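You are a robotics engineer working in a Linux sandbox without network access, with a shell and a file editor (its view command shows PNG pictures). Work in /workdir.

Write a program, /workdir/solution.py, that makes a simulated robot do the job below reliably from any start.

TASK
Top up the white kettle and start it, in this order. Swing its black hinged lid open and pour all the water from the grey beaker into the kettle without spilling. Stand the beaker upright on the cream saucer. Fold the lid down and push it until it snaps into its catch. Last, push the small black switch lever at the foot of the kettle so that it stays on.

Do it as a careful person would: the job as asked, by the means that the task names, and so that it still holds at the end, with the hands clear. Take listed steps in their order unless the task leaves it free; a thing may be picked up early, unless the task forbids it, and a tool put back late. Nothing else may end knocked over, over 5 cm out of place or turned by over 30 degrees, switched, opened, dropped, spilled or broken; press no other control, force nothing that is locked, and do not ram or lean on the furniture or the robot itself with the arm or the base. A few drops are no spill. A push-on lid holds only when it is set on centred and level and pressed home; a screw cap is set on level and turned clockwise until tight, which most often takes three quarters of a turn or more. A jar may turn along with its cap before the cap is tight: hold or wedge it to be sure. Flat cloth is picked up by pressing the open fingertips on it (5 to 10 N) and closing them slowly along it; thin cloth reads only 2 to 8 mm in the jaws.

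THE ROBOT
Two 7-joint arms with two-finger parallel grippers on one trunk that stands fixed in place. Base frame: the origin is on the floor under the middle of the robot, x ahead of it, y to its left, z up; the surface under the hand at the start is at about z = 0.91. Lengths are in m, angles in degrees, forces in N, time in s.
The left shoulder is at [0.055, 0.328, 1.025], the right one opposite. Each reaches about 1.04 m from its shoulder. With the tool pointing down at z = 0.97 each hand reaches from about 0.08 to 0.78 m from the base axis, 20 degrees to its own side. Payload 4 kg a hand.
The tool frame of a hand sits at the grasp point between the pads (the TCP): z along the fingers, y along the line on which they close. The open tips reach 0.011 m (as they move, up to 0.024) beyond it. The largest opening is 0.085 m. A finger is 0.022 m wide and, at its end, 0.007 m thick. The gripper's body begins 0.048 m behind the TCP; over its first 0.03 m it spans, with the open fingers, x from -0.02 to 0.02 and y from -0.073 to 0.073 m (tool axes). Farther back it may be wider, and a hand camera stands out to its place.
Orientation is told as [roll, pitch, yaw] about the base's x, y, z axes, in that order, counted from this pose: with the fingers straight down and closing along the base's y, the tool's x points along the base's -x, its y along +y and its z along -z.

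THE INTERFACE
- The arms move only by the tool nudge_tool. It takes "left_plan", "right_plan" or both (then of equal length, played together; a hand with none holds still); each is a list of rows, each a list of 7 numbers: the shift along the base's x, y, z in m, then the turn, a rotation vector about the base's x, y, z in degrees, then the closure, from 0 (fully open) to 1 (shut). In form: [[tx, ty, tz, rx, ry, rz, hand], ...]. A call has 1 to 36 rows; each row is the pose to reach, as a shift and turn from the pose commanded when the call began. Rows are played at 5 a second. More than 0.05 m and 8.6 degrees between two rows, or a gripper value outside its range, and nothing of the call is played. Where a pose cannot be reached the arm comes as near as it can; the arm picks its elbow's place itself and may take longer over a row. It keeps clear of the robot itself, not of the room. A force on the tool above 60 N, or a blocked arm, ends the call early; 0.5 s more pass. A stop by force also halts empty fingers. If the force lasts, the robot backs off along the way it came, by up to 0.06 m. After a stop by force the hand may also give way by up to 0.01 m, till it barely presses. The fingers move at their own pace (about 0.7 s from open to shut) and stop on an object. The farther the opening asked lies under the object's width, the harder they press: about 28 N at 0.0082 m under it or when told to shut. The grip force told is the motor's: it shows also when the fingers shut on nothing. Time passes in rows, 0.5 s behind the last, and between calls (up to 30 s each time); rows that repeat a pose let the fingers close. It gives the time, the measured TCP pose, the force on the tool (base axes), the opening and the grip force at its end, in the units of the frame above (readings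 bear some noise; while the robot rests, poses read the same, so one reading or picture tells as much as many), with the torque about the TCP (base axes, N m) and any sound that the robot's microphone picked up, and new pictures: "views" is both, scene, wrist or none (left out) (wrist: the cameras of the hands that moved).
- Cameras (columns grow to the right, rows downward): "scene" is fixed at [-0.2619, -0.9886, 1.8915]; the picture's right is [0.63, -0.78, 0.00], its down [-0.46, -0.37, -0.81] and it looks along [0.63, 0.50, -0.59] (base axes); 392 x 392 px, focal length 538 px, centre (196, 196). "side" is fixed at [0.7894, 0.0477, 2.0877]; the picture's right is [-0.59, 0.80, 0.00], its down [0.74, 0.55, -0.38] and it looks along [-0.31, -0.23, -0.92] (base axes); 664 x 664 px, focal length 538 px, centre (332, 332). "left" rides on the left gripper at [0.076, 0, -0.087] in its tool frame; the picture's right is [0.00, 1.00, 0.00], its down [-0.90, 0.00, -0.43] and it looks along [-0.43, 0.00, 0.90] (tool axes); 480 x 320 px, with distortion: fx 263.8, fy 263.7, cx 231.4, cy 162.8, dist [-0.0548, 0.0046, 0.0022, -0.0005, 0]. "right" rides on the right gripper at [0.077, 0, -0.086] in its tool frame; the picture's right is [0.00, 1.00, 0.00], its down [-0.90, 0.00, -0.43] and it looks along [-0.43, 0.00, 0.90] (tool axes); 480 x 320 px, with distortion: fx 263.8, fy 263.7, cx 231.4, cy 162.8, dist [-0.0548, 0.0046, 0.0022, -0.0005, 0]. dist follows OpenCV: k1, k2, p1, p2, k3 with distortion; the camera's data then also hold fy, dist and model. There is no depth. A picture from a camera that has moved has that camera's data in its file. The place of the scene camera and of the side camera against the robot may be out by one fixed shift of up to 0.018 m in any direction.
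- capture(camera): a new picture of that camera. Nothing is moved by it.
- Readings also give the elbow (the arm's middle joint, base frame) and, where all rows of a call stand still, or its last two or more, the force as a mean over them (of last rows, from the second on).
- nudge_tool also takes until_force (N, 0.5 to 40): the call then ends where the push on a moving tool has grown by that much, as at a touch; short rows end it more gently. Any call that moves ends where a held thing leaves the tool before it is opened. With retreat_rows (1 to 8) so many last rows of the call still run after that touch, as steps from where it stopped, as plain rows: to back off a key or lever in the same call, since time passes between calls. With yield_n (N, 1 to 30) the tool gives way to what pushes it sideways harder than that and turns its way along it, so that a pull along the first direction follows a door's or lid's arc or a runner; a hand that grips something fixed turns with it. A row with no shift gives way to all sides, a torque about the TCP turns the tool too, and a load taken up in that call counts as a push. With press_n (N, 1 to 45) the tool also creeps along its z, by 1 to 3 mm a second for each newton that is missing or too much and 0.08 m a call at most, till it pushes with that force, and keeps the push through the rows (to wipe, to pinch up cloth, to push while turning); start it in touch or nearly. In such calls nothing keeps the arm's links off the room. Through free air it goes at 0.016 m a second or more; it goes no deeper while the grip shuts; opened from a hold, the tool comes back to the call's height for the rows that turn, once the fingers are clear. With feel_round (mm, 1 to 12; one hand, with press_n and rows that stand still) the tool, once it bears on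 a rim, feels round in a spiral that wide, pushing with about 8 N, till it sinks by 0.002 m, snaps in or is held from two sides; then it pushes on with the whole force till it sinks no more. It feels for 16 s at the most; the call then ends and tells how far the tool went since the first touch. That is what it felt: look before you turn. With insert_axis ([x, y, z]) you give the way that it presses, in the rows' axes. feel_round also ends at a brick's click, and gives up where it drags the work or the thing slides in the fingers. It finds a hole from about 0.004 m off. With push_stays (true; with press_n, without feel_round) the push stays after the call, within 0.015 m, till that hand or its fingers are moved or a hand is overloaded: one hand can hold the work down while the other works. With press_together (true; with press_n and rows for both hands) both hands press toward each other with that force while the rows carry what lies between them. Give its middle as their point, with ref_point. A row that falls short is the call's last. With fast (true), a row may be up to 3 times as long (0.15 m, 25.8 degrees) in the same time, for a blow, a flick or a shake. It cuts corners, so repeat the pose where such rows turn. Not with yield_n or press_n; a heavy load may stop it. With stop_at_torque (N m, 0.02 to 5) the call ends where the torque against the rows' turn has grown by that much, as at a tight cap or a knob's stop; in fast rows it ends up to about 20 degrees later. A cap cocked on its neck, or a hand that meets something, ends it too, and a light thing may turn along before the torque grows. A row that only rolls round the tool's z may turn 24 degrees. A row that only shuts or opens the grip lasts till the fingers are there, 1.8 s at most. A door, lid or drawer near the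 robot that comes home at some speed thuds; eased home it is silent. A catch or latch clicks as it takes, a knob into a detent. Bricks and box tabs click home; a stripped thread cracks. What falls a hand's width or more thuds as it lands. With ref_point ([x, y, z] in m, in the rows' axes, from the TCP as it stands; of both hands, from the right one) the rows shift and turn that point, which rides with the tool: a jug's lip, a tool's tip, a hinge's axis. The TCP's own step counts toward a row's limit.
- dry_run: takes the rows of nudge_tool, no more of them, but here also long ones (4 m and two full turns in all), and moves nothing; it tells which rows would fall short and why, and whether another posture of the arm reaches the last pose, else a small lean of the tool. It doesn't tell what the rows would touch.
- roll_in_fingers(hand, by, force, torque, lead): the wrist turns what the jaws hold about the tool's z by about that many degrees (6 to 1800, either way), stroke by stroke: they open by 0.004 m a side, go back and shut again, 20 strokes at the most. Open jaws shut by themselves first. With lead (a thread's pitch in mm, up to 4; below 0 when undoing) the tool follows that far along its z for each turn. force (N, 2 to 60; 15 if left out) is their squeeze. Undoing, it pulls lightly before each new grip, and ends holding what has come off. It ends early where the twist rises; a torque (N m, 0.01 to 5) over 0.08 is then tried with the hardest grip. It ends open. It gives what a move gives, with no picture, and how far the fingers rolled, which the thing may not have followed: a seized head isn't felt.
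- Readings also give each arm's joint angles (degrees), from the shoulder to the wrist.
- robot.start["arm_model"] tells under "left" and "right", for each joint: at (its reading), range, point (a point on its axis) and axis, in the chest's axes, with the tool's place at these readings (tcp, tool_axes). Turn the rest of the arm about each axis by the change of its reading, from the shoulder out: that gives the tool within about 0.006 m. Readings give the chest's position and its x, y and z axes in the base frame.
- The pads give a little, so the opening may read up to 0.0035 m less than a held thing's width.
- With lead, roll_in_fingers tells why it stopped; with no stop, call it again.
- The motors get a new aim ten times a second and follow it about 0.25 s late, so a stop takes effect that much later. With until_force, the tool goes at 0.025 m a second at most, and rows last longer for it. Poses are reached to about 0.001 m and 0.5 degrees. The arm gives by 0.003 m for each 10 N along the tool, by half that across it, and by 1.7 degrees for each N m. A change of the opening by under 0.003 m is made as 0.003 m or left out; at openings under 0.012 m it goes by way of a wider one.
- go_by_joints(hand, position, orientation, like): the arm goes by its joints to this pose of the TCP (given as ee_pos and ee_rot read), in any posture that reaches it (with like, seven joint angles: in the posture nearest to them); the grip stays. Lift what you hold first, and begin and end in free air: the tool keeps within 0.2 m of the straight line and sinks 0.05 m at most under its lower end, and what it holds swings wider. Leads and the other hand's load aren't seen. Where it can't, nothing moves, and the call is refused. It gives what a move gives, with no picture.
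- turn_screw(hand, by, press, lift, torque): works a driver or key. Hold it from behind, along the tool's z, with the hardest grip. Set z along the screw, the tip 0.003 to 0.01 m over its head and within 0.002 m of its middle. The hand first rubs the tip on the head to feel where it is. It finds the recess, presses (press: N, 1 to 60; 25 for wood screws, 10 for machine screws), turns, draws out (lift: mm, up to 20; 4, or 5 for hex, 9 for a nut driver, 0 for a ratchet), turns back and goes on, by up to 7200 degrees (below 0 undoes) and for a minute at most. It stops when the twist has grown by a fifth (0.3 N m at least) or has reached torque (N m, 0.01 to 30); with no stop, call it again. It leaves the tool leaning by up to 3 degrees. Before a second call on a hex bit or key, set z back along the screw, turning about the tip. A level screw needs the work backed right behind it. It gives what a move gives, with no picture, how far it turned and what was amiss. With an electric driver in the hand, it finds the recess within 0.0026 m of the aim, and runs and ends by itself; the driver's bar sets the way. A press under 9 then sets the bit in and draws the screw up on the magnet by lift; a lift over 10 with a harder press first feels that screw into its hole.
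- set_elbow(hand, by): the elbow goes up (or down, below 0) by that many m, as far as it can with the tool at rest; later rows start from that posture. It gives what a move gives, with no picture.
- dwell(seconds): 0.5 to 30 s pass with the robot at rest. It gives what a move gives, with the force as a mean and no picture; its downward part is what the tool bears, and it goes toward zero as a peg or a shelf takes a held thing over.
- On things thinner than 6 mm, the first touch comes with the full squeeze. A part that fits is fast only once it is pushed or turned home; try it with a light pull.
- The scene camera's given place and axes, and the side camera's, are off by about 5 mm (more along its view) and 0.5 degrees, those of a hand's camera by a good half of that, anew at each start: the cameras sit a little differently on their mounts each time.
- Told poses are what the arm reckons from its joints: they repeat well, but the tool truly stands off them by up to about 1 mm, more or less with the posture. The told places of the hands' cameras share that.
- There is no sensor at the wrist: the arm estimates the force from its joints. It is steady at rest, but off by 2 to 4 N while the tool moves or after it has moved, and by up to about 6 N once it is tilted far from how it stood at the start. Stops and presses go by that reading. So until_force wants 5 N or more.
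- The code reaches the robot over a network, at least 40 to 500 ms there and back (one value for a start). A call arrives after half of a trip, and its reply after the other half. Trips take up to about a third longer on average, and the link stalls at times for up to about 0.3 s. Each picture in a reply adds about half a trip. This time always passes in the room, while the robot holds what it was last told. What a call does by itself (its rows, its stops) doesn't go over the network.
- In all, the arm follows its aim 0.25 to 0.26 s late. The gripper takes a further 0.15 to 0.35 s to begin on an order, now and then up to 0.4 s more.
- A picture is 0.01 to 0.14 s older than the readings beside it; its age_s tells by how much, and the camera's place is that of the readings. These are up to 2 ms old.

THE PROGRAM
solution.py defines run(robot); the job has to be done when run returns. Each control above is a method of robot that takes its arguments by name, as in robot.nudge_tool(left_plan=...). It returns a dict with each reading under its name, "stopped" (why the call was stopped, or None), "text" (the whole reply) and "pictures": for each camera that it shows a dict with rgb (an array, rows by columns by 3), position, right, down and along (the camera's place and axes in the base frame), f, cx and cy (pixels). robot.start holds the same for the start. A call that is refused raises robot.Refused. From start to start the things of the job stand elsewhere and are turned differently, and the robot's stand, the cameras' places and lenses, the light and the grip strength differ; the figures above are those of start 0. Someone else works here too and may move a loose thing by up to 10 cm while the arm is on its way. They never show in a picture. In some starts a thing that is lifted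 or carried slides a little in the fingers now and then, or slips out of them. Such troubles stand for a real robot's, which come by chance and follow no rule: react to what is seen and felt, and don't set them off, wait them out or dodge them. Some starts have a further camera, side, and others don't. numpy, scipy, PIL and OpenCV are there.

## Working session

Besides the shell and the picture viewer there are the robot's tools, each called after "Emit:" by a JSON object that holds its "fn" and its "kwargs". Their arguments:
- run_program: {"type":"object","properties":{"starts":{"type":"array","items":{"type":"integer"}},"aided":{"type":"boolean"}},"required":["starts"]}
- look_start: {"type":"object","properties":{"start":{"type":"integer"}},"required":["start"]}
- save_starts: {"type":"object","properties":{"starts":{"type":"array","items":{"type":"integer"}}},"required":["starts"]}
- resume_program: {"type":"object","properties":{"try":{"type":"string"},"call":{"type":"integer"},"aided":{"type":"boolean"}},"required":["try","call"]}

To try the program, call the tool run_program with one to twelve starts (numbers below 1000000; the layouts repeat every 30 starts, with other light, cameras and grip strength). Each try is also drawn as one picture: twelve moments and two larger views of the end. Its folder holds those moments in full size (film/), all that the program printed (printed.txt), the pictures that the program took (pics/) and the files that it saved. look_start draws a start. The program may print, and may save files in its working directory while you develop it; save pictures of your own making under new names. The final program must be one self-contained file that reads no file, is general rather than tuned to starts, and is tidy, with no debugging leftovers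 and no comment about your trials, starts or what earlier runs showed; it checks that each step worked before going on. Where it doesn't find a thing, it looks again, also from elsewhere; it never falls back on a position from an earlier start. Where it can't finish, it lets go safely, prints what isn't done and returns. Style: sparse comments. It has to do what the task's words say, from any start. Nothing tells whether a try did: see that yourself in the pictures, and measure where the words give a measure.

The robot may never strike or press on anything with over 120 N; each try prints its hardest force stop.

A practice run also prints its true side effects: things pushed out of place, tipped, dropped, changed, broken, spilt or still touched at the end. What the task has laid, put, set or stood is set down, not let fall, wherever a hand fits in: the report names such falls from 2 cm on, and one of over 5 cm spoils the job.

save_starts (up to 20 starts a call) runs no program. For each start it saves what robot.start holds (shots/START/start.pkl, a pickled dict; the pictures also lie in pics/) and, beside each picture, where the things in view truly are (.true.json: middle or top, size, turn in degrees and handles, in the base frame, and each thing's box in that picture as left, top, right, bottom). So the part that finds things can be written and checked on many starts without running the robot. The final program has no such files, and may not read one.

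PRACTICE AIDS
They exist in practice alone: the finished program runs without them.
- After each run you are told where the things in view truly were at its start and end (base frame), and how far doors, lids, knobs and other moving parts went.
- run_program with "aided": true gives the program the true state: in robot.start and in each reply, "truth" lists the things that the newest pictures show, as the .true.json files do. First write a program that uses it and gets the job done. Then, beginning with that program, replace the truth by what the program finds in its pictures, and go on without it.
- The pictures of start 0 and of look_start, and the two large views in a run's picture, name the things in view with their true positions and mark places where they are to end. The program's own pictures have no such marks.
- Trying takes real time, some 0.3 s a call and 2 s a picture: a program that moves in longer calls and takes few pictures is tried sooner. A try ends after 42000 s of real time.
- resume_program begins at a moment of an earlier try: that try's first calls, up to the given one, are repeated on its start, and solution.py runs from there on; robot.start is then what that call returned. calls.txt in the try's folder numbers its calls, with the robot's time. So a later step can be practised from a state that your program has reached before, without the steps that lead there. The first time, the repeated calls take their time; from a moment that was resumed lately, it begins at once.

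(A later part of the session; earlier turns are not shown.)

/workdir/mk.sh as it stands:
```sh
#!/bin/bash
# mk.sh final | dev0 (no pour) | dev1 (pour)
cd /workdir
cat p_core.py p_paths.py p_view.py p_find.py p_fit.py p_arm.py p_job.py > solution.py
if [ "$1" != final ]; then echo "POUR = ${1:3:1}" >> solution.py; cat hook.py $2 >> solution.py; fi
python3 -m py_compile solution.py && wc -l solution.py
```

Emit:
{"fn": "run_program", "kwargs": {"starts": [74,170,77,167,3,11], "aided": true}}

```text
start 74: the program ran to its end; ended at 49 s after 25 calls; force stops 0; side effects: none; picture: runs/042_start74/film.png
truly, at the start (base frame, m): kettle lid middle [0.76, -0.527, 1.125], turned to -0.0 degrees (shut 0.0, open 82.0); ceramic beaker middle [0.377, -0.336, 0.958], turned 16.0 degrees; kettle middle [0.74, -0.547, 1.024], turned -135.0 degrees; saucer middle [0.51, -0.457, 0.92], turned -25.0 degrees; kettle switch middle [0.655, -0.496, 0.948], turned to 0.0 degrees (shut 0.0, open 14.0); handkerchief middle [0.314, 0.431, 0.88], its own corners [[0.32, 0.295, 0.88], [0.447, 0.433, 0.88], [0.31, 0.561, 0.881], [0.183, 0.424, 0.881]], 100% lying open; linen napkin middle [0.513, 0.23, 0.88], its own corners [[0.513, 0.032, 0.88], [0.711, 0.23, 0.88], [0.513, 0.428, 0.88], [0.315, 0.23, 0.88]], 100% lying open; ironing board middle [0.527, 0.216, 0.439], turned 135.0 degrees; top drawer middle [0.554, -0.459, 0.78], slid to 0.0 (shut 0.0, open 0.475); iron plug middle [0.805, 0.239, 1.08], turned -45.0 degrees
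truly, at the end (base frame, m): kettle lid middle [0.76, -0.526, 1.128], turned to 2.8 degrees (shut 0.0, open 82.0); ceramic beaker middle [0.377, -0.336, 0.958], turned 16.0 degrees; kettle middle [0.74, -0.546, 1.024], turned -134.0 degrees; saucer middle [0.51, -0.457, 0.92], turned -25.0 degrees; kettle switch middle [0.655, -0.496, 0.948], turned to 0.0 degrees (shut 0.0, open 14.0); tea box middle [0.756, -0.552, 1.473], turned -135.0 degrees; tea box middle [0.855, -0.452, 1.473], turned -134.0 degrees; handkerchief middle [0.314, 0.431, 0.88], its own corners [[0.32, 0.295, 0.88], [0.447, 0.433, 0.88], [0.31, 0.561, 0.881], [0.183, 0.424, 0.881]], 100% lying open; tea box middle [0.655, -0.652, 1.473], turned -138.0 degrees; linen napkin middle [0.513, 0.23, 0.88], its own corners [[0.513, 0.032, 0.88], [0.711, 0.23, 0.88], [0.513, 0.428, 0.88], [0.315, 0.23, 0.88]], 100% lying open; ceramic beaker middle [0.934, -0.498, 1.486], turned -136.0 degrees; lid middle [0.651, -0.721, 1.12], turned -135.0 degrees; tea box middle [0.955, -0.352, 1.473], turned -133.0 degrees; kettle plug middle [0.932, -0.607, 1.1], turned -135.0 degrees; ironing board middle [0.527, 0.216, 0.439], turned 135.0 degrees; tea box middle [0.555, -0.752, 1.473], turned -136.0 degrees
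truly, parts that move: kettle lid turns from 0 (shut) to 82 (open) degrees: -0 at the start, -0 to 8 on the way, 2.8 at the end; kettle switch turns from 0 (shut) to 14 (open) degrees: 0 at the start, 0 to 0 on the way, 0 at the end; top drawer slides from 0 (shut) to 475 (open) mm: 0 at the start, 0 to 0 on the way, 0 at the end
pry 53 | touch 0.0,0.0/0.0 lid -0.0 | grip -0.2,-0.0/0.2 lid -0.0 | move -1.2,1.4/1.1 lid 8.0 | move -1.7,0.7/0.9 lid 3.0 | open -1.0,-0.0/0.9 lid 2.8 | move -1.0,-0.0/0.9 lid 2.8
clock | 48.6 | real 96

start 170: the program ran to its end; ended at 47 s after 24 calls; force stops 0; side effects: none; picture: runs/042_start170/film.png
truly, at the start (base frame, m): kettle lid middle [0.96, 0.265, 1.125], turned to -0.0 degrees (shut 0.0, open 82.0); ceramic beaker middle [0.85, 0.018, 0.958], turned 41.0 degrees; kettle middle [0.96, 0.237, 1.024], turned -90.0 degrees; saucer middle [0.604, 0.282, 0.92], turned -62.0 degrees; kettle switch middle [0.863, 0.213, 0.948], turned to 0.0 degrees (shut 0.0, open 14.0); linen napkin middle [0.25, 0.625, 0.88], its own corners [[0.39, 0.485, 0.88], [0.39, 0.765, 0.88], [0.11, 0.765, 0.88], [0.11, 0.485, 0.88]], 100% lying open; iron heat dial middle [0.635, 0.625, 0.958], turned to 0.0 degrees (shut 0.0, open 270.0); ironing board middle [0.27, 0.625, 0.439], turned 180.0 degrees
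truly, at the end (base frame, m): kettle lid middle [0.96, 0.265, 1.128], turned to 2.9 degrees (shut 0.0, open 82.0); ceramic beaker middle [0.85, 0.018, 0.958], turned 41.0 degrees; kettle middle [0.959, 0.237, 1.024], turned -90.0 degrees; saucer middle [0.604, 0.282, 0.92], turned -62.0 degrees; kettle switch middle [0.863, 0.213, 0.948], turned to 0.0 degrees (shut 0.0, open 14.0); tea box middle [0.974, 0.244, 1.473], turned -90.0 degrees; tea box middle [0.975, 0.385, 1.473], turned -89.0 degrees; tea box middle [0.974, 0.102, 1.473], turned -93.0 degrees; lid middle [1.02, 0.05, 1.12], turned -90.0 degrees; kettle plug middle [1.138, 0.33, 1.1], turned -90.0 degrees; kettle base middle [0.96, 0.268, 0.921], turned -90.0 degrees; water bottle middle [1.02, 0.05, 1.016], turned -90.0 degrees; kettle cord middle [1.101, 0.313, 0.961]
truly, parts that move: kettle lid turns from 0 (shut) to 82 (open) degrees: -0 at the start, -0 to 8.6 on the way, 2.9 at the end; kettle switch turns from 0 (shut) to 14 (open) degrees: 0 at the start, 0 to 0 on the way, 0 at the end; iron heat dial turns from 0 (shut) to 270 (open) degrees: 0 at the start, 0 to 0 on the way, 0 at the end; top drawer slides from 0 (shut) to 475 (open) mm: 0 at the start, 0 to 0 on the way, 0 at the end
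pry 40 | touch 0.0,1.0/0.0 lid -0.0 | grip 0.0,1.0/0.0 lid -0.0 | move -1.0,1.0/0.0 lid 8.5 | move -1.0,1.0/0.0 lid 3.3 | open -1.0,1.0/0.0 lid 2.9 | move -1.0,1.0/0.0 lid 2.9
clock | 46.8 | real 94

start 77: the program ran to its end; ended at 58 s after 26 calls; force stops 0; side effects: none; picture: runs/042_start77/film.png
truly, at the start (base frame, m): kettle lid middle [0.96, 0.265, 1.125], turned to -0.0 degrees (shut 0.0, open 82.0); ceramic beaker middle [0.776, 0.032, 0.958], turned -161.0 degrees; kettle middle [0.96, 0.237, 1.024], turned -90.0 degrees; saucer middle [0.635, 0.232, 0.92], turned -110.0 degrees; kettle switch middle [0.863, 0.213, 0.948], turned to 0.0 degrees (shut 0.0, open 14.0); linen napkin middle [0.25, 0.625, 0.88], its own corners [[0.39, 0.485, 0.88], [0.39, 0.765, 0.88], [0.11, 0.765, 0.88], [0.11, 0.485, 0.88]], 100% lying open; iron heat dial middle [0.635, 0.625, 0.958], turned to 0.0 degrees (shut 0.0, open 270.0); ironing board middle [0.27, 0.625, 0.439], turned 180.0 degrees
truly, at the end (base frame, m): kettle lid middle [0.96, 0.265, 1.128], turned to 2.9 degrees (shut 0.0, open 82.0); ceramic beaker middle [0.776, 0.032, 0.958], turned -161.0 degrees; kettle middle [0.96, 0.237, 1.024], turned -90.0 degrees; saucer middle [0.635, 0.232, 0.92], turned -110.0 degrees; kettle switch middle [0.863, 0.213, 0.948], turned to 0.0 degrees (shut 0.0, open 14.0); tea box middle [0.974, 0.244, 1.473], turned -90.0 degrees; tea box middle [0.974, 0.102, 1.473], turned -93.0 degrees; lid middle [1.02, 0.05, 1.12], turned -90.0 degrees; kettle plug middle [1.138, 0.33, 1.1], turned -90.0 degrees; kettle base middle [0.96, 0.268, 0.921], turned -90.0 degrees; water bottle middle [1.02, 0.05, 1.016], turned -90.0 degrees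; tea box middle [0.974, -0.04, 1.473], turned -91.0 degrees; kettle cord middle [1.101, 0.313, 0.961]
truly, parts that move: kettle lid turns from 0 (shut) to 82 (open) degrees: -0 at the start, -0 to 4.8 on the way, 2.9 at the end; kettle switch turns from 0 (shut) to 14 (open) degrees: 0 at the start, 0 to 0 on the way, 0 at the end; iron heat dial turns from 0 (shut) to 270 (open) degrees: 0 at the start, 0 to 0 on the way, 0 at the end; top drawer slides from 0 (shut) to 475 (open) mm: 0 at the start, 0 to 0 on the way, 0 at the end
pry 40 | touch 0.0,1.0/0.0 lid -0.0 | grip 0.0,1.0/0.0 lid -0.0 | move 0.0,1.0/0.0 lid 4.8 | move 1.0,2.0/0.0 lid 2.4 | open 0.0,1.0/0.0 lid 2.9 | move 0.0,1.0/0.0 lid 2.9
clock | 58.0 | real 112 |     repost 2 off by 1 miss 0.000

start 167: the program ran to its end; ended at 44 s after 24 calls; force stops 0; side effects: none; picture: runs/042_start167/film.png
truly, at the start (base frame, m): kettle lid middle [0.96, 0.265, 1.125], turned to -0.0 degrees (shut 0.0, open 82.0); ceramic beaker middle [0.776, 0.032, 0.958], turned -161.0 degrees; kettle middle [0.96, 0.237, 1.024], turned -90.0 degrees; saucer middle [0.635, 0.232, 0.92], turned -110.0 degrees; kettle switch middle [0.863, 0.213, 0.948], turned to 0.0 degrees (shut 0.0, open 14.0); linen napkin middle [0.25, 0.625, 0.88], its own corners [[0.39, 0.485, 0.88], [0.39, 0.765, 0.88], [0.11, 0.765, 0.88], [0.11, 0.485, 0.88]], 100% lying open; iron heat dial middle [0.635, 0.625, 0.958], turned to 0.0 degrees (shut 0.0, open 270.0); ironing board middle [0.27, 0.625, 0.439], turned 180.0 degrees
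truly, at the end (base frame, m): kettle lid middle [0.96, 0.265, 1.128], turned to 2.9 degrees (shut 0.0, open 82.0); ceramic beaker middle [0.776, 0.032, 0.958], turned -161.0 degrees; kettle middle [0.959, 0.237, 1.024], turned -90.0 degrees; saucer middle [0.635, 0.232, 0.92], turned -110.0 degrees; kettle switch middle [0.863, 0.213, 0.948], turned to 0.0 degrees (shut 0.0, open 14.0); tea box middle [0.974, 0.244, 1.473], turned -90.0 degrees; lid middle [1.02, 0.05, 1.12], turned -90.0 degrees; tea box middle [0.974, 0.102, 1.473], turned -93.0 degrees; tea box middle [0.975, 0.385, 1.473], turned -89.0 degrees; kettle base middle [0.96, 0.268, 0.921], turned -90.0 degrees; kettle plug middle [1.138, 0.33, 1.1], turned -90.0 degrees; water bottle middle [1.02, 0.05, 1.016], turned -90.0 degrees; kettle cord middle [1.101, 0.313, 0.961]
truly, parts that move: kettle lid turns from 0 (shut) to 82 (open) degrees: -0 at the start, -0 to 7.7 on the way, 2.9 at the end; kettle switch turns from 0 (shut) to 14 (open) degrees: 0 at the start, 0 to 0 on the way, 0 at the end; iron heat dial turns from 0 (shut) to 270 (open) degrees: 0 at the start, 0 to 0 on the way, 0 at the end; top drawer slides from 0 (shut) to 475 (open) mm: 0 at the start, 0 to 0 on the way, 0 at the end
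pry 39 | touch 0.0,1.0/0.0 lid -0.0 | grip 0.0,1.0/0.0 lid -0.0 | move -1.0,1.0/0.0 lid 7.7 | move -1.0,1.0/0.0 lid 2.8 | open -1.0,1.0/0.0 lid 2.9 | move -1.0,1.0/0.0 lid 2.9
clock | 43.9 | real 84

start 3: the program ran to its end; ended at 51 s after 25 calls; force stops 0; side effects: none; picture: runs/042_start3/film.png
truly, at the start (base frame, m): kettle lid middle [0.76, -0.527, 1.125], turned to -0.0 degrees (shut 0.0, open 82.0); ceramic beaker middle [0.4, -0.373, 0.958], turned 15.0 degrees; kettle middle [0.74, -0.547, 1.024], turned -135.0 degrees; saucer middle [0.554, -0.238, 0.92], turned 40.0 degrees; kettle switch middle [0.655, -0.496, 0.948], turned to 0.0 degrees (shut 0.0, open 14.0); handkerchief middle [0.314, 0.431, 0.88], its own corners [[0.32, 0.295, 0.88], [0.447, 0.433, 0.88], [0.31, 0.561, 0.881], [0.183, 0.424, 0.881]], 100% lying open; linen napkin middle [0.513, 0.23, 0.88], its own corners [[0.513, 0.032, 0.88], [0.711, 0.23, 0.88], [0.513, 0.428, 0.88], [0.315, 0.23, 0.88]], 100% lying open; ironing board middle [0.527, 0.216, 0.439], turned 135.0 degrees; top drawer middle [0.554, -0.459, 0.78], slid to 0.0 (shut 0.0, open 0.475); iron plug middle [0.805, 0.239, 1.08], turned -45.0 degrees
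truly, at the end (base frame, m): kettle lid middle [0.76, -0.527, 1.128], turned to 2.9 degrees (shut 0.0, open 82.0); ceramic beaker middle [0.4, -0.373, 0.958], turned 15.0 degrees; kettle middle [0.74, -0.547, 1.024], turned -135.0 degrees; saucer middle [0.554, -0.238, 0.92], turned 40.0 degrees; kettle switch middle [0.655, -0.495, 0.948], turned to 0.0 degrees (shut 0.0, open 14.0); tea box middle [0.756, -0.552, 1.473], turned -135.0 degrees; tea box middle [0.655, -0.652, 1.473], turned -138.0 degrees; handkerchief middle [0.314, 0.431, 0.88], its own corners [[0.32, 0.295, 0.88], [0.447, 0.433, 0.88], [0.31, 0.561, 0.881], [0.183, 0.424, 0.881]], 100% lying open; tea box middle [0.855, -0.452, 1.473], turned -134.0 degrees; lid middle [0.651, -0.721, 1.12], turned -135.0 degrees; linen napkin middle [0.513, 0.23, 0.88], its own corners [[0.513, 0.032, 0.88], [0.711, 0.23, 0.88], [0.513, 0.428, 0.88], [0.315, 0.23, 0.88]], 100% lying open; ceramic beaker middle [0.934, -0.498, 1.486], turned -136.0 degrees; kettle plug middle [0.932, -0.607, 1.1], turned -135.0 degrees; ironing board middle [0.527, 0.216, 0.439], turned 135.0 degrees; water bottle middle [0.651, -0.721, 1.016], turned -135.0 degrees; tea box middle [0.955, -0.352, 1.473], turned -133.0 degrees
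truly, parts that move: kettle lid turns from 0 (shut) to 82 (open) degrees: -0 at the start, -0 to 7.8 on the way, 2.9 at the end; kettle switch turns from 0 (shut) to 14 (open) degrees: 0 at the start, 0 to 0 on the way, 0 at the end; top drawer slides from 0 (shut) to 475 (open) mm: 0 at the start, 0 to 0 on the way, 0 at the end
pry 53 | touch 0.0,0.0/0.0 lid -0.0 | grip 0.0,0.0/0.0 lid 0.0 | move 0.2,-0.0/-0.2 lid 7.8 | move 0.2,-0.0/-0.2 lid 2.7 | open 0.2,-0.0/-0.2 lid 2.9 | move 0.2,-0.0/-0.2 lid 2.9
clock | 50.6 | real 100

start 11: the program ran to its end; ended at 57 s after 25 calls; force stops 0; side effects: none; picture: runs/042_start11/film.png
truly, at the start (base frame, m): kettle lid middle [0.831, -0.527, 1.125], turned to -0.0 degrees (shut 0.0, open 82.0); ceramic beaker middle [0.419, -0.455, 0.958], turned -137.0 degrees; kettle middle [0.811, -0.547, 1.024], turned -135.0 degrees; saucer middle [0.655, -0.32, 0.92], turned 92.0 degrees; kettle switch middle [0.725, -0.496, 0.948], turned to 0.0 degrees (shut 0.0, open 14.0); handkerchief middle [0.385, 0.431, 0.88], its own corners [[0.391, 0.295, 0.88], [0.518, 0.433, 0.88], [0.38, 0.561, 0.881], [0.254, 0.424, 0.881]], 100% lying open; linen napkin middle [0.583, 0.23, 0.88], its own corners [[0.583, 0.032, 0.88], [0.781, 0.23, 0.88], [0.583, 0.428, 0.88], [0.385, 0.23, 0.88]], 100% lying open; ironing board middle [0.598, 0.216, 0.439], turned 135.0 degrees; top drawer middle [0.624, -0.459, 0.78], slid to 0.0 (shut 0.0, open 0.475)
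truly, at the end (base frame, m): kettle lid middle [0.831, -0.528, 1.128], turned to 2.9 degrees (shut 0.0, open 82.0); ceramic beaker middle [0.419, -0.455, 0.958], turned -137.0 degrees; kettle middle [0.811, -0.548, 1.024], turned -135.0 degrees; saucer middle [0.655, -0.32, 0.92], turned 92.0 degrees; kettle switch middle [0.726, -0.496, 0.948], turned to 0.0 degrees (shut 0.0, open 14.0); tea box middle [0.827, -0.552, 1.473], turned -135.0 degrees; handkerchief middle [0.385, 0.431, 0.88], its own corners [[0.391, 0.295, 0.88], [0.518, 0.433, 0.88], [0.38, 0.561, 0.881], [0.254, 0.424, 0.881]], 100% lying open; tea box middle [0.726, -0.652, 1.473], turned -138.0 degrees; tea box middle [0.926, -0.452, 1.473], turned -134.0 degrees; lid middle [0.721, -0.721, 1.12], turned -135.0 degrees; linen napkin middle [0.583, 0.23, 0.88], its own corners [[0.583, 0.032, 0.88], [0.781, 0.23, 0.88], [0.583, 0.428, 0.88], [0.385, 0.23, 0.88]], 100% lying open; ceramic beaker middle [1.005, -0.498, 1.486], turned -136.0 degrees; kettle plug middle [1.003, -0.607, 1.1], turned -135.0 degrees; tea box middle [1.026, -0.352, 1.473], turned -133.0 degrees; water bottle middle [0.721, -0.721, 1.016], turned -135.0 degrees; kettle base middle [0.833, -0.525, 0.921], turned -135.0 degrees
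truly, parts that move: kettle lid turns from 0 (shut) to 82 (open) degrees: -0 at the start, -0 to 8.3 on the way, 2.9 at the end; kettle switch turns from 0 (shut) to 14 (open) degrees: 0 at the start, 0 to 0 on the way, 0 at the end; top drawer slides from 0 (shut) to 475 (open) mm: 0 at the start, 0 to 0 on the way, 0 at the end
pry 57 | touch 0.0,0.0/0.0 lid -0.0 | grip 0.0,0.0/0.0 lid -0.0 | move 1.0,-0.0/-0.9 lid 8.3 | move 1.6,-0.0/-0.2 lid 3.5 | open 1.6,-0.0/-0.2 lid 2.9 | move 1.6,-0.0/-0.2 lid 2.9
clock | 55.8 | real 110
```

```bash
cd /workdir && ./mk.sh final && diff solution.py snap/final2/solution.py; cat fk.sh; sed -n 1,200p fake.py
```

```text
1498 solution.py
316c316
< HEEL, PRY_ANGLE, PRY_GAP = np.array([-0.016, 0.03, -0.05]), 9.0, 0.04
---
> HEEL, PRY_ANGLE, PRY_GAP = np.array([-0.016, 0.03, -0.05]), 9.0, 0.036
361c361
<     heel = kettle.at(KNOB) + apply(flat, HEEL + [0.005 + up, 0, -0.016])
---
>     heel = kettle.at(KNOB) + apply(flat, HEEL - [0, 0, 0.016]) + (0.005 + up) * UP
368c368
<     over, tipped = Leg(pry_pose(kettle, v, 0, 0.028), PRY_GAP, **near), Leg(pry_pose(kettle, v, PRY_ANGLE), PRY_GAP, **near)
---
>     over, tipped = Leg(drawn_back(grip, 0, 0.028), PRY_GAP, **near), Leg(pry_pose(kettle, v, PRY_ANGLE), PRY_GAP, **near)
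1271,1272c1271,1272
<         arm.move(pry_pose(kettle, v, LID_AJAR, 0.004), speed=0.02, spin=10)
<         arm.grip(KNOB_GAP)
---
>         arm.move(pry_pose(kettle, v, LID_AJAR, 0.002), speed=0.02, spin=10)
>         arm.grip(PRY_GAP)
#!/bin/bash
export OMP_NUM_THREADS=1 OPENBLAS_NUM_THREADS=1
python3 fake.py $1 $(seq 0 2 29) > f_a.txt 2>&1 &
python3 fake.py $1 $(seq 1 2 29) > f_b.txt 2>&1; wait; sort -n f_a.txt f_b.txt | cut -c1-200
"""kinematic replay of the job with true places: python3 fake.py seed starts..."""
import sys,time,os
SRC=os.environ.get('SRC','.')
exec(''.join(open(f'{SRC}/{f}').read() for f in 'p_core.py p_paths.py p_view.py p_find.py p_fit.py p_arm.py p_job.py'.split()))
from dev import load,truth
np.set_printoptions(suppress=True,linewidth=200,precision=2)
VERB=int(os.environ.get('VERB',0))
class Fake:
    class Refused(Exception): pass
    def __init__(s,st): s.start=st;s.ch={a:Chain(st,a) for a in('left','right')};s.q={a:s.ch[a].rest.copy() for a in s.ch};s.w={a:OPEN for a in s.ch};s.reposts=0;s.rng=np.random.default_rng(1)
    def pose(s,a): p,R=s.ch[a].forward(s.q[a][None])[:2];return p[0],R[0]
    def rep(s):
        r=dict(stopped=None,text='')
        for a in s.ch:
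            p,R=s.pose(a);r[a+'_ee_pos']=p;r[a+'_ee_rot']=Rotation.from_matrix(R@FINGERS_DOWN).as_euler('xyz',degrees=True);r[a+'_joint angles']=np.degrees(s.q[a]);r[a+'_grip_width']=s.w[a]
        return r
    def nudge_tool(s,left_plan=None,right_plan=None,**o):
        a='left' if left_plan else 'right';rows=np.array(left_plan or right_plan);p,R=s.pose(a);assert len(rows)<=36
        d=np.diff(np.r_[rows[:1]*0,rows],axis=0);assert length(d[:,:3]).max()<=0.05
        for r in rows: s.q[a]=s.ch[a].follow(s.q[a][None],(p+r[:3],(turn(r[3:6],1.0)@R)[None]),4)[0][0]
        s.w[a]=OPEN*(1-rows[-1,6]) or (0.0235 if JOB.phase=='lid' else 0.0716)
        return s.rep()
    def go_by_joints(s,hand,position,orientation,like):
        R=Rotation.from_euler('xyz',orientation,degrees=True).as_matrix()@FINGERS_DOWN;s.reposts+=1
        s.q[hand]=s.ch[hand].follow((np.radians(like)+s.rng.normal(size=7)*0.08)[None],(np.array(position),R[None]),10)[0][0];return s.rep()
    def dwell(s,seconds): return s.rep()
    def dry_run(s,**k): return dict(text='')
class J(Job):
    phase='lid';seen=False
    def look(s): return True
    def check_kettle(s): pass
    def see_lid(s):
        if s.arm.clicks: s.kettle.lid=0.
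    def survey(s,v):
        s.bottle=s.K.at([.05,-.217,0])
        if s.seen and v:
            s.saucer=s.S
            if not s.hold: s.beaker=s.B
    def kettle_guesses(s): yield s.kettle or s.K
    def fixed_views(s): return []
    def locate(s,*a): s.seen=True;s.phase='beaker';Job.locate(s,*a)
    def set_down(s,spot,*a): Job.set_down(s,spot,*a);s.B=s.beaker
    def pry_lid(s): Job.pry_lid(s);s.kettle.lid=3.
    def shut_lid(s): s.phase='lid';Job.shut_lid(s)
    def prepare(s,*a,**k):
        n=s.robot.reposts
        try: return Job.prepare(s,*a,**k)
        finally:
            f=sys._getframe(1);name=f.f_code.co_name if f.f_code.co_name!='approach' else f.f_back.f_code.co_name
            s.rec.append((name,DIRECT[-1],s.robot.reposts-n))
            if VERB: print('   ',name,'cost %.2f worst %.2f'%(DIRECT[-1].cost,DIRECT[-1].worst),DIRECT[-1].why,{k:round(float(v),3 if abs(v)<1 else 0) for k,v in DIRECT[-1].values.items()},np.degrees(s.arm.joints).round().astype(int),'repost'*(s.robot.reposts-n))
saucer_is_under=lambda *a:True;Arm.picture=lambda a:None;J.mask_beaker=lambda *a:None
measure_kettle=lambda v,g:g;water_line=lambda *a:0;lamp_is_lit=lambda *a:True
def fd(a,pose,d): a.move(pose);return 0.
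def ph(a,pose,t): a.move(pose);a.clicks+=1
Arm.feel_down=fd;Arm.push_home=ph
DIRECT=[];_b=Search.best
def best(s,build,ranges,now,guess,rounds,hops=0):
    r=_b(s,build,ranges,now,guess,rounds,hops);repost=hops
    if not repost: DIRECT.append(r)
    if VERB>1: print('       ','repost%d'%hops if repost else 'direct','%.2f %.2f'%(r.cost,r.worst),r.why,np.degrees(r.joints).round().astype(int))
    return r
Search.best=best
def _ti(s,*a): Exception.__init__(s,*a);JOB.tr.append(a[0])
Trouble.__init__=_ti
def one(n,seed):
    global JOB,RANDOM
    RANDOM=np.random.default_rng(seed*100+n);st=load(n);T=truth(n);f=Fake(st);f.start={**st,**f.rep()};JOB=j=J(f);j.rec=[];j.tr=[];l=T['kettle lid'];t0=time.time()
    j.K=Kettle(*l['centre'][:2],bearing(np.array(l['axis'])));b=level(T['ceramic beaker']['centre'],COUNTER+BEAKER_HEIGHT);j.S=level(T['saucer']['centre'],SAUCER_WELL)
    if seed>=100:
        rng=np.random.default_rng(seed*100+n)
        while True:
            db,ds=[rng.uniform(.05,.1)*heading(rng.uniform(0,360))*(seed%2==i) for i in(0,1)];lb,ls=(b+db-j.K.origin)@j.K.axes,(j.S+ds-j.K.origin)@j.K.axes
            if length(level(lb-ls,0))>.12 and length(level(lb,0))>.17 and length(level(ls,0))>.2 and -.41<lb[0]<0 and -.3<lb[1]<.07 and -.38<ls[0] and -.27<ls[1]<.06 and length(level(lb-[.06,-.217,0],0))>.09: break
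        b=b+db;j.S=j.S+ds
    j.B=Beaker(b,UP)
    ok=all(not j.attempt(s) for s in(j.open_lid,j.pour,j.stand_beaker,j.shut_lid,j.switch_on))
    print(n,'OK' if ok else 'FAIL','t%.0f'%(time.time()-t0),'rep',f.reposts,' '.join(f"{a[:5]}:{p.worst:.2f}{p.why[:5].replace(' ','') if p.worst<.5 else ''}"+(f"({p.values['pry']:.0f})" if 'pry' in p.values else '') for a,p,r in j.rec if p.worst<.7 or a in('pry_lid','fetch_beaker','pour')),*j.tr,flush=True)
if __name__=='__main__':
    for n in map(int,sys.argv[2:]): one(n,int(sys.argv[1]))
```

```bash
cd /workdir && mkdir -p snap/final3 && cp p_core.py p_paths.py p_view.py p_find.py p_fit.py p_arm.py p_job.py solution.py snap/final3/ && timeout 570 ./fk.sh 7; echo rc $?; sort -n f_a.txt f_b.txt | awk '{print $2}' | sort | uniq -c
```

```text
0 OK t40 rep 4 pry_l:0.49strai(54) swing:0.67 fetch:0.72 pour:0.95 switc:0.53
1 OK t38 rep 4 pry_l:0.49strai(54) fetch:0.63 pour:0.66 switc:0.57
2 OK t38 rep 4 pry_l:0.66(61) swing:0.63 fetch:0.41strai pour:0.42strai switc:0.56
3 OK t40 rep 5 pry_l:0.48strai(51) fetch:0.89 pour:0.94 visit:0.51 switc:0.57
4 OK t36 rep 5 pry_l:0.40strai(38) fetch:0.74 pour:0.92 switc:0.57
5 OK t34 rep 3 pry_l:0.62(49) swing:0.65 fetch:0.46joint pour:0.52 visit:0.53 hover:0.54 switc:0.55
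6 OK t35 rep 4 pry_l:0.82(61) fetch:0.82 pour:0.82 switc:0.56
7 OK t29 rep 3 pry_l:0.85(57) fetch:0.75 pour:0.75 switc:0.56
8 OK t36 rep 5 pry_l:0.40strai(56) fetch:0.94 pour:0.94 visit:0.48joint hover:0.61 switc:0.57
9 OK t26 rep 5 pry_l:0.63(42) fetch:0.85 pour:0.89 switc:0.55
10 OK t34 rep 4 pry_l:0.43strai(58) fetch:0.62 pour:0.61 swing:0.56 switc:0.56
11 OK t33 rep 4 pry_l:0.79(58) fetch:0.97 pour:0.92 switc:0.56
12 OK t37 rep 6 pry_l:0.41strai(48) fetch:0.98 pour:0.98 switc:0.60
13 OK t32 rep 3 pry_l:0.87(59) fetch:0.86 pour:0.85 switc:0.57
14 OK t36 rep 4 pry_l:0.66(55) swing:0.66 fetch:0.55 pour:0.55 visit:0.64 hover:0.57 switc:0.51
15 OK t32 rep 3 pry_l:0.74(59) fetch:0.99 pour:0.95 switc:0.54
16 OK t41 rep 5 pry_l:0.66(48) swing:0.65 fetch:0.73 pour:0.73 visit:0.57 hover:0.59 switc:0.56
17 OK t33 rep 4 pry_l:0.88(40) fetch:0.37lid pour:0.46strai visit:0.38joint hover:0.44joint switc:0.57
18 OK t35 rep 4 pry_l:0.48strai(54) swing:0.64 fetch:0.44joint pour:0.46joint visit:0.67 swing:0.70 switc:0.56
19 OK t35 rep 5 pry_l:0.46strai(52) fetch:0.83 pour:0.83 visit:0.41strai switc:0.55
20 OK t21 rep 3 pry_l:0.90(40) fetch:0.84 pour:0.94 switc:0.58
21 OK t31 rep 4 pry_l:0.84(60) fetch:0.83 pour:0.83 switc:0.47beake
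22 OK t39 rep 5 pry_l:0.48strai(50) fetch:0.80 pour:0.96 visit:0.23reach switc:0.56
23 OK t35 rep 4 pry_l:0.86(64) fetch:0.79 pour:0.78 switc:0.57
24 OK t33 rep 5 pry_l:0.81(53) fetch:0.81 pour:0.84 switc:0.60
25 OK t41 rep 6 pry_l:0.42strai(40) fetch:0.67 pour:0.92 switc:0.57
26 OK t33 rep 4 pry_l:0.83(59) fetch:0.91 pour:0.93 switc:0.57
27 OK t25 rep 2 pry_l:0.42strai(52) fetch:0.77 pour:0.89 switc:0.55
28 OK t35 rep 4 pry_l:0.65(48) swing:0.65 fetch:0.51 pour:0.53 visit:0.59 switc:0.57
29 OK t33 rep 5 pry_l:0.47strai(50) fetch:0.98 pour:0.97 switc:0.52
rc 0
     30 OK
```

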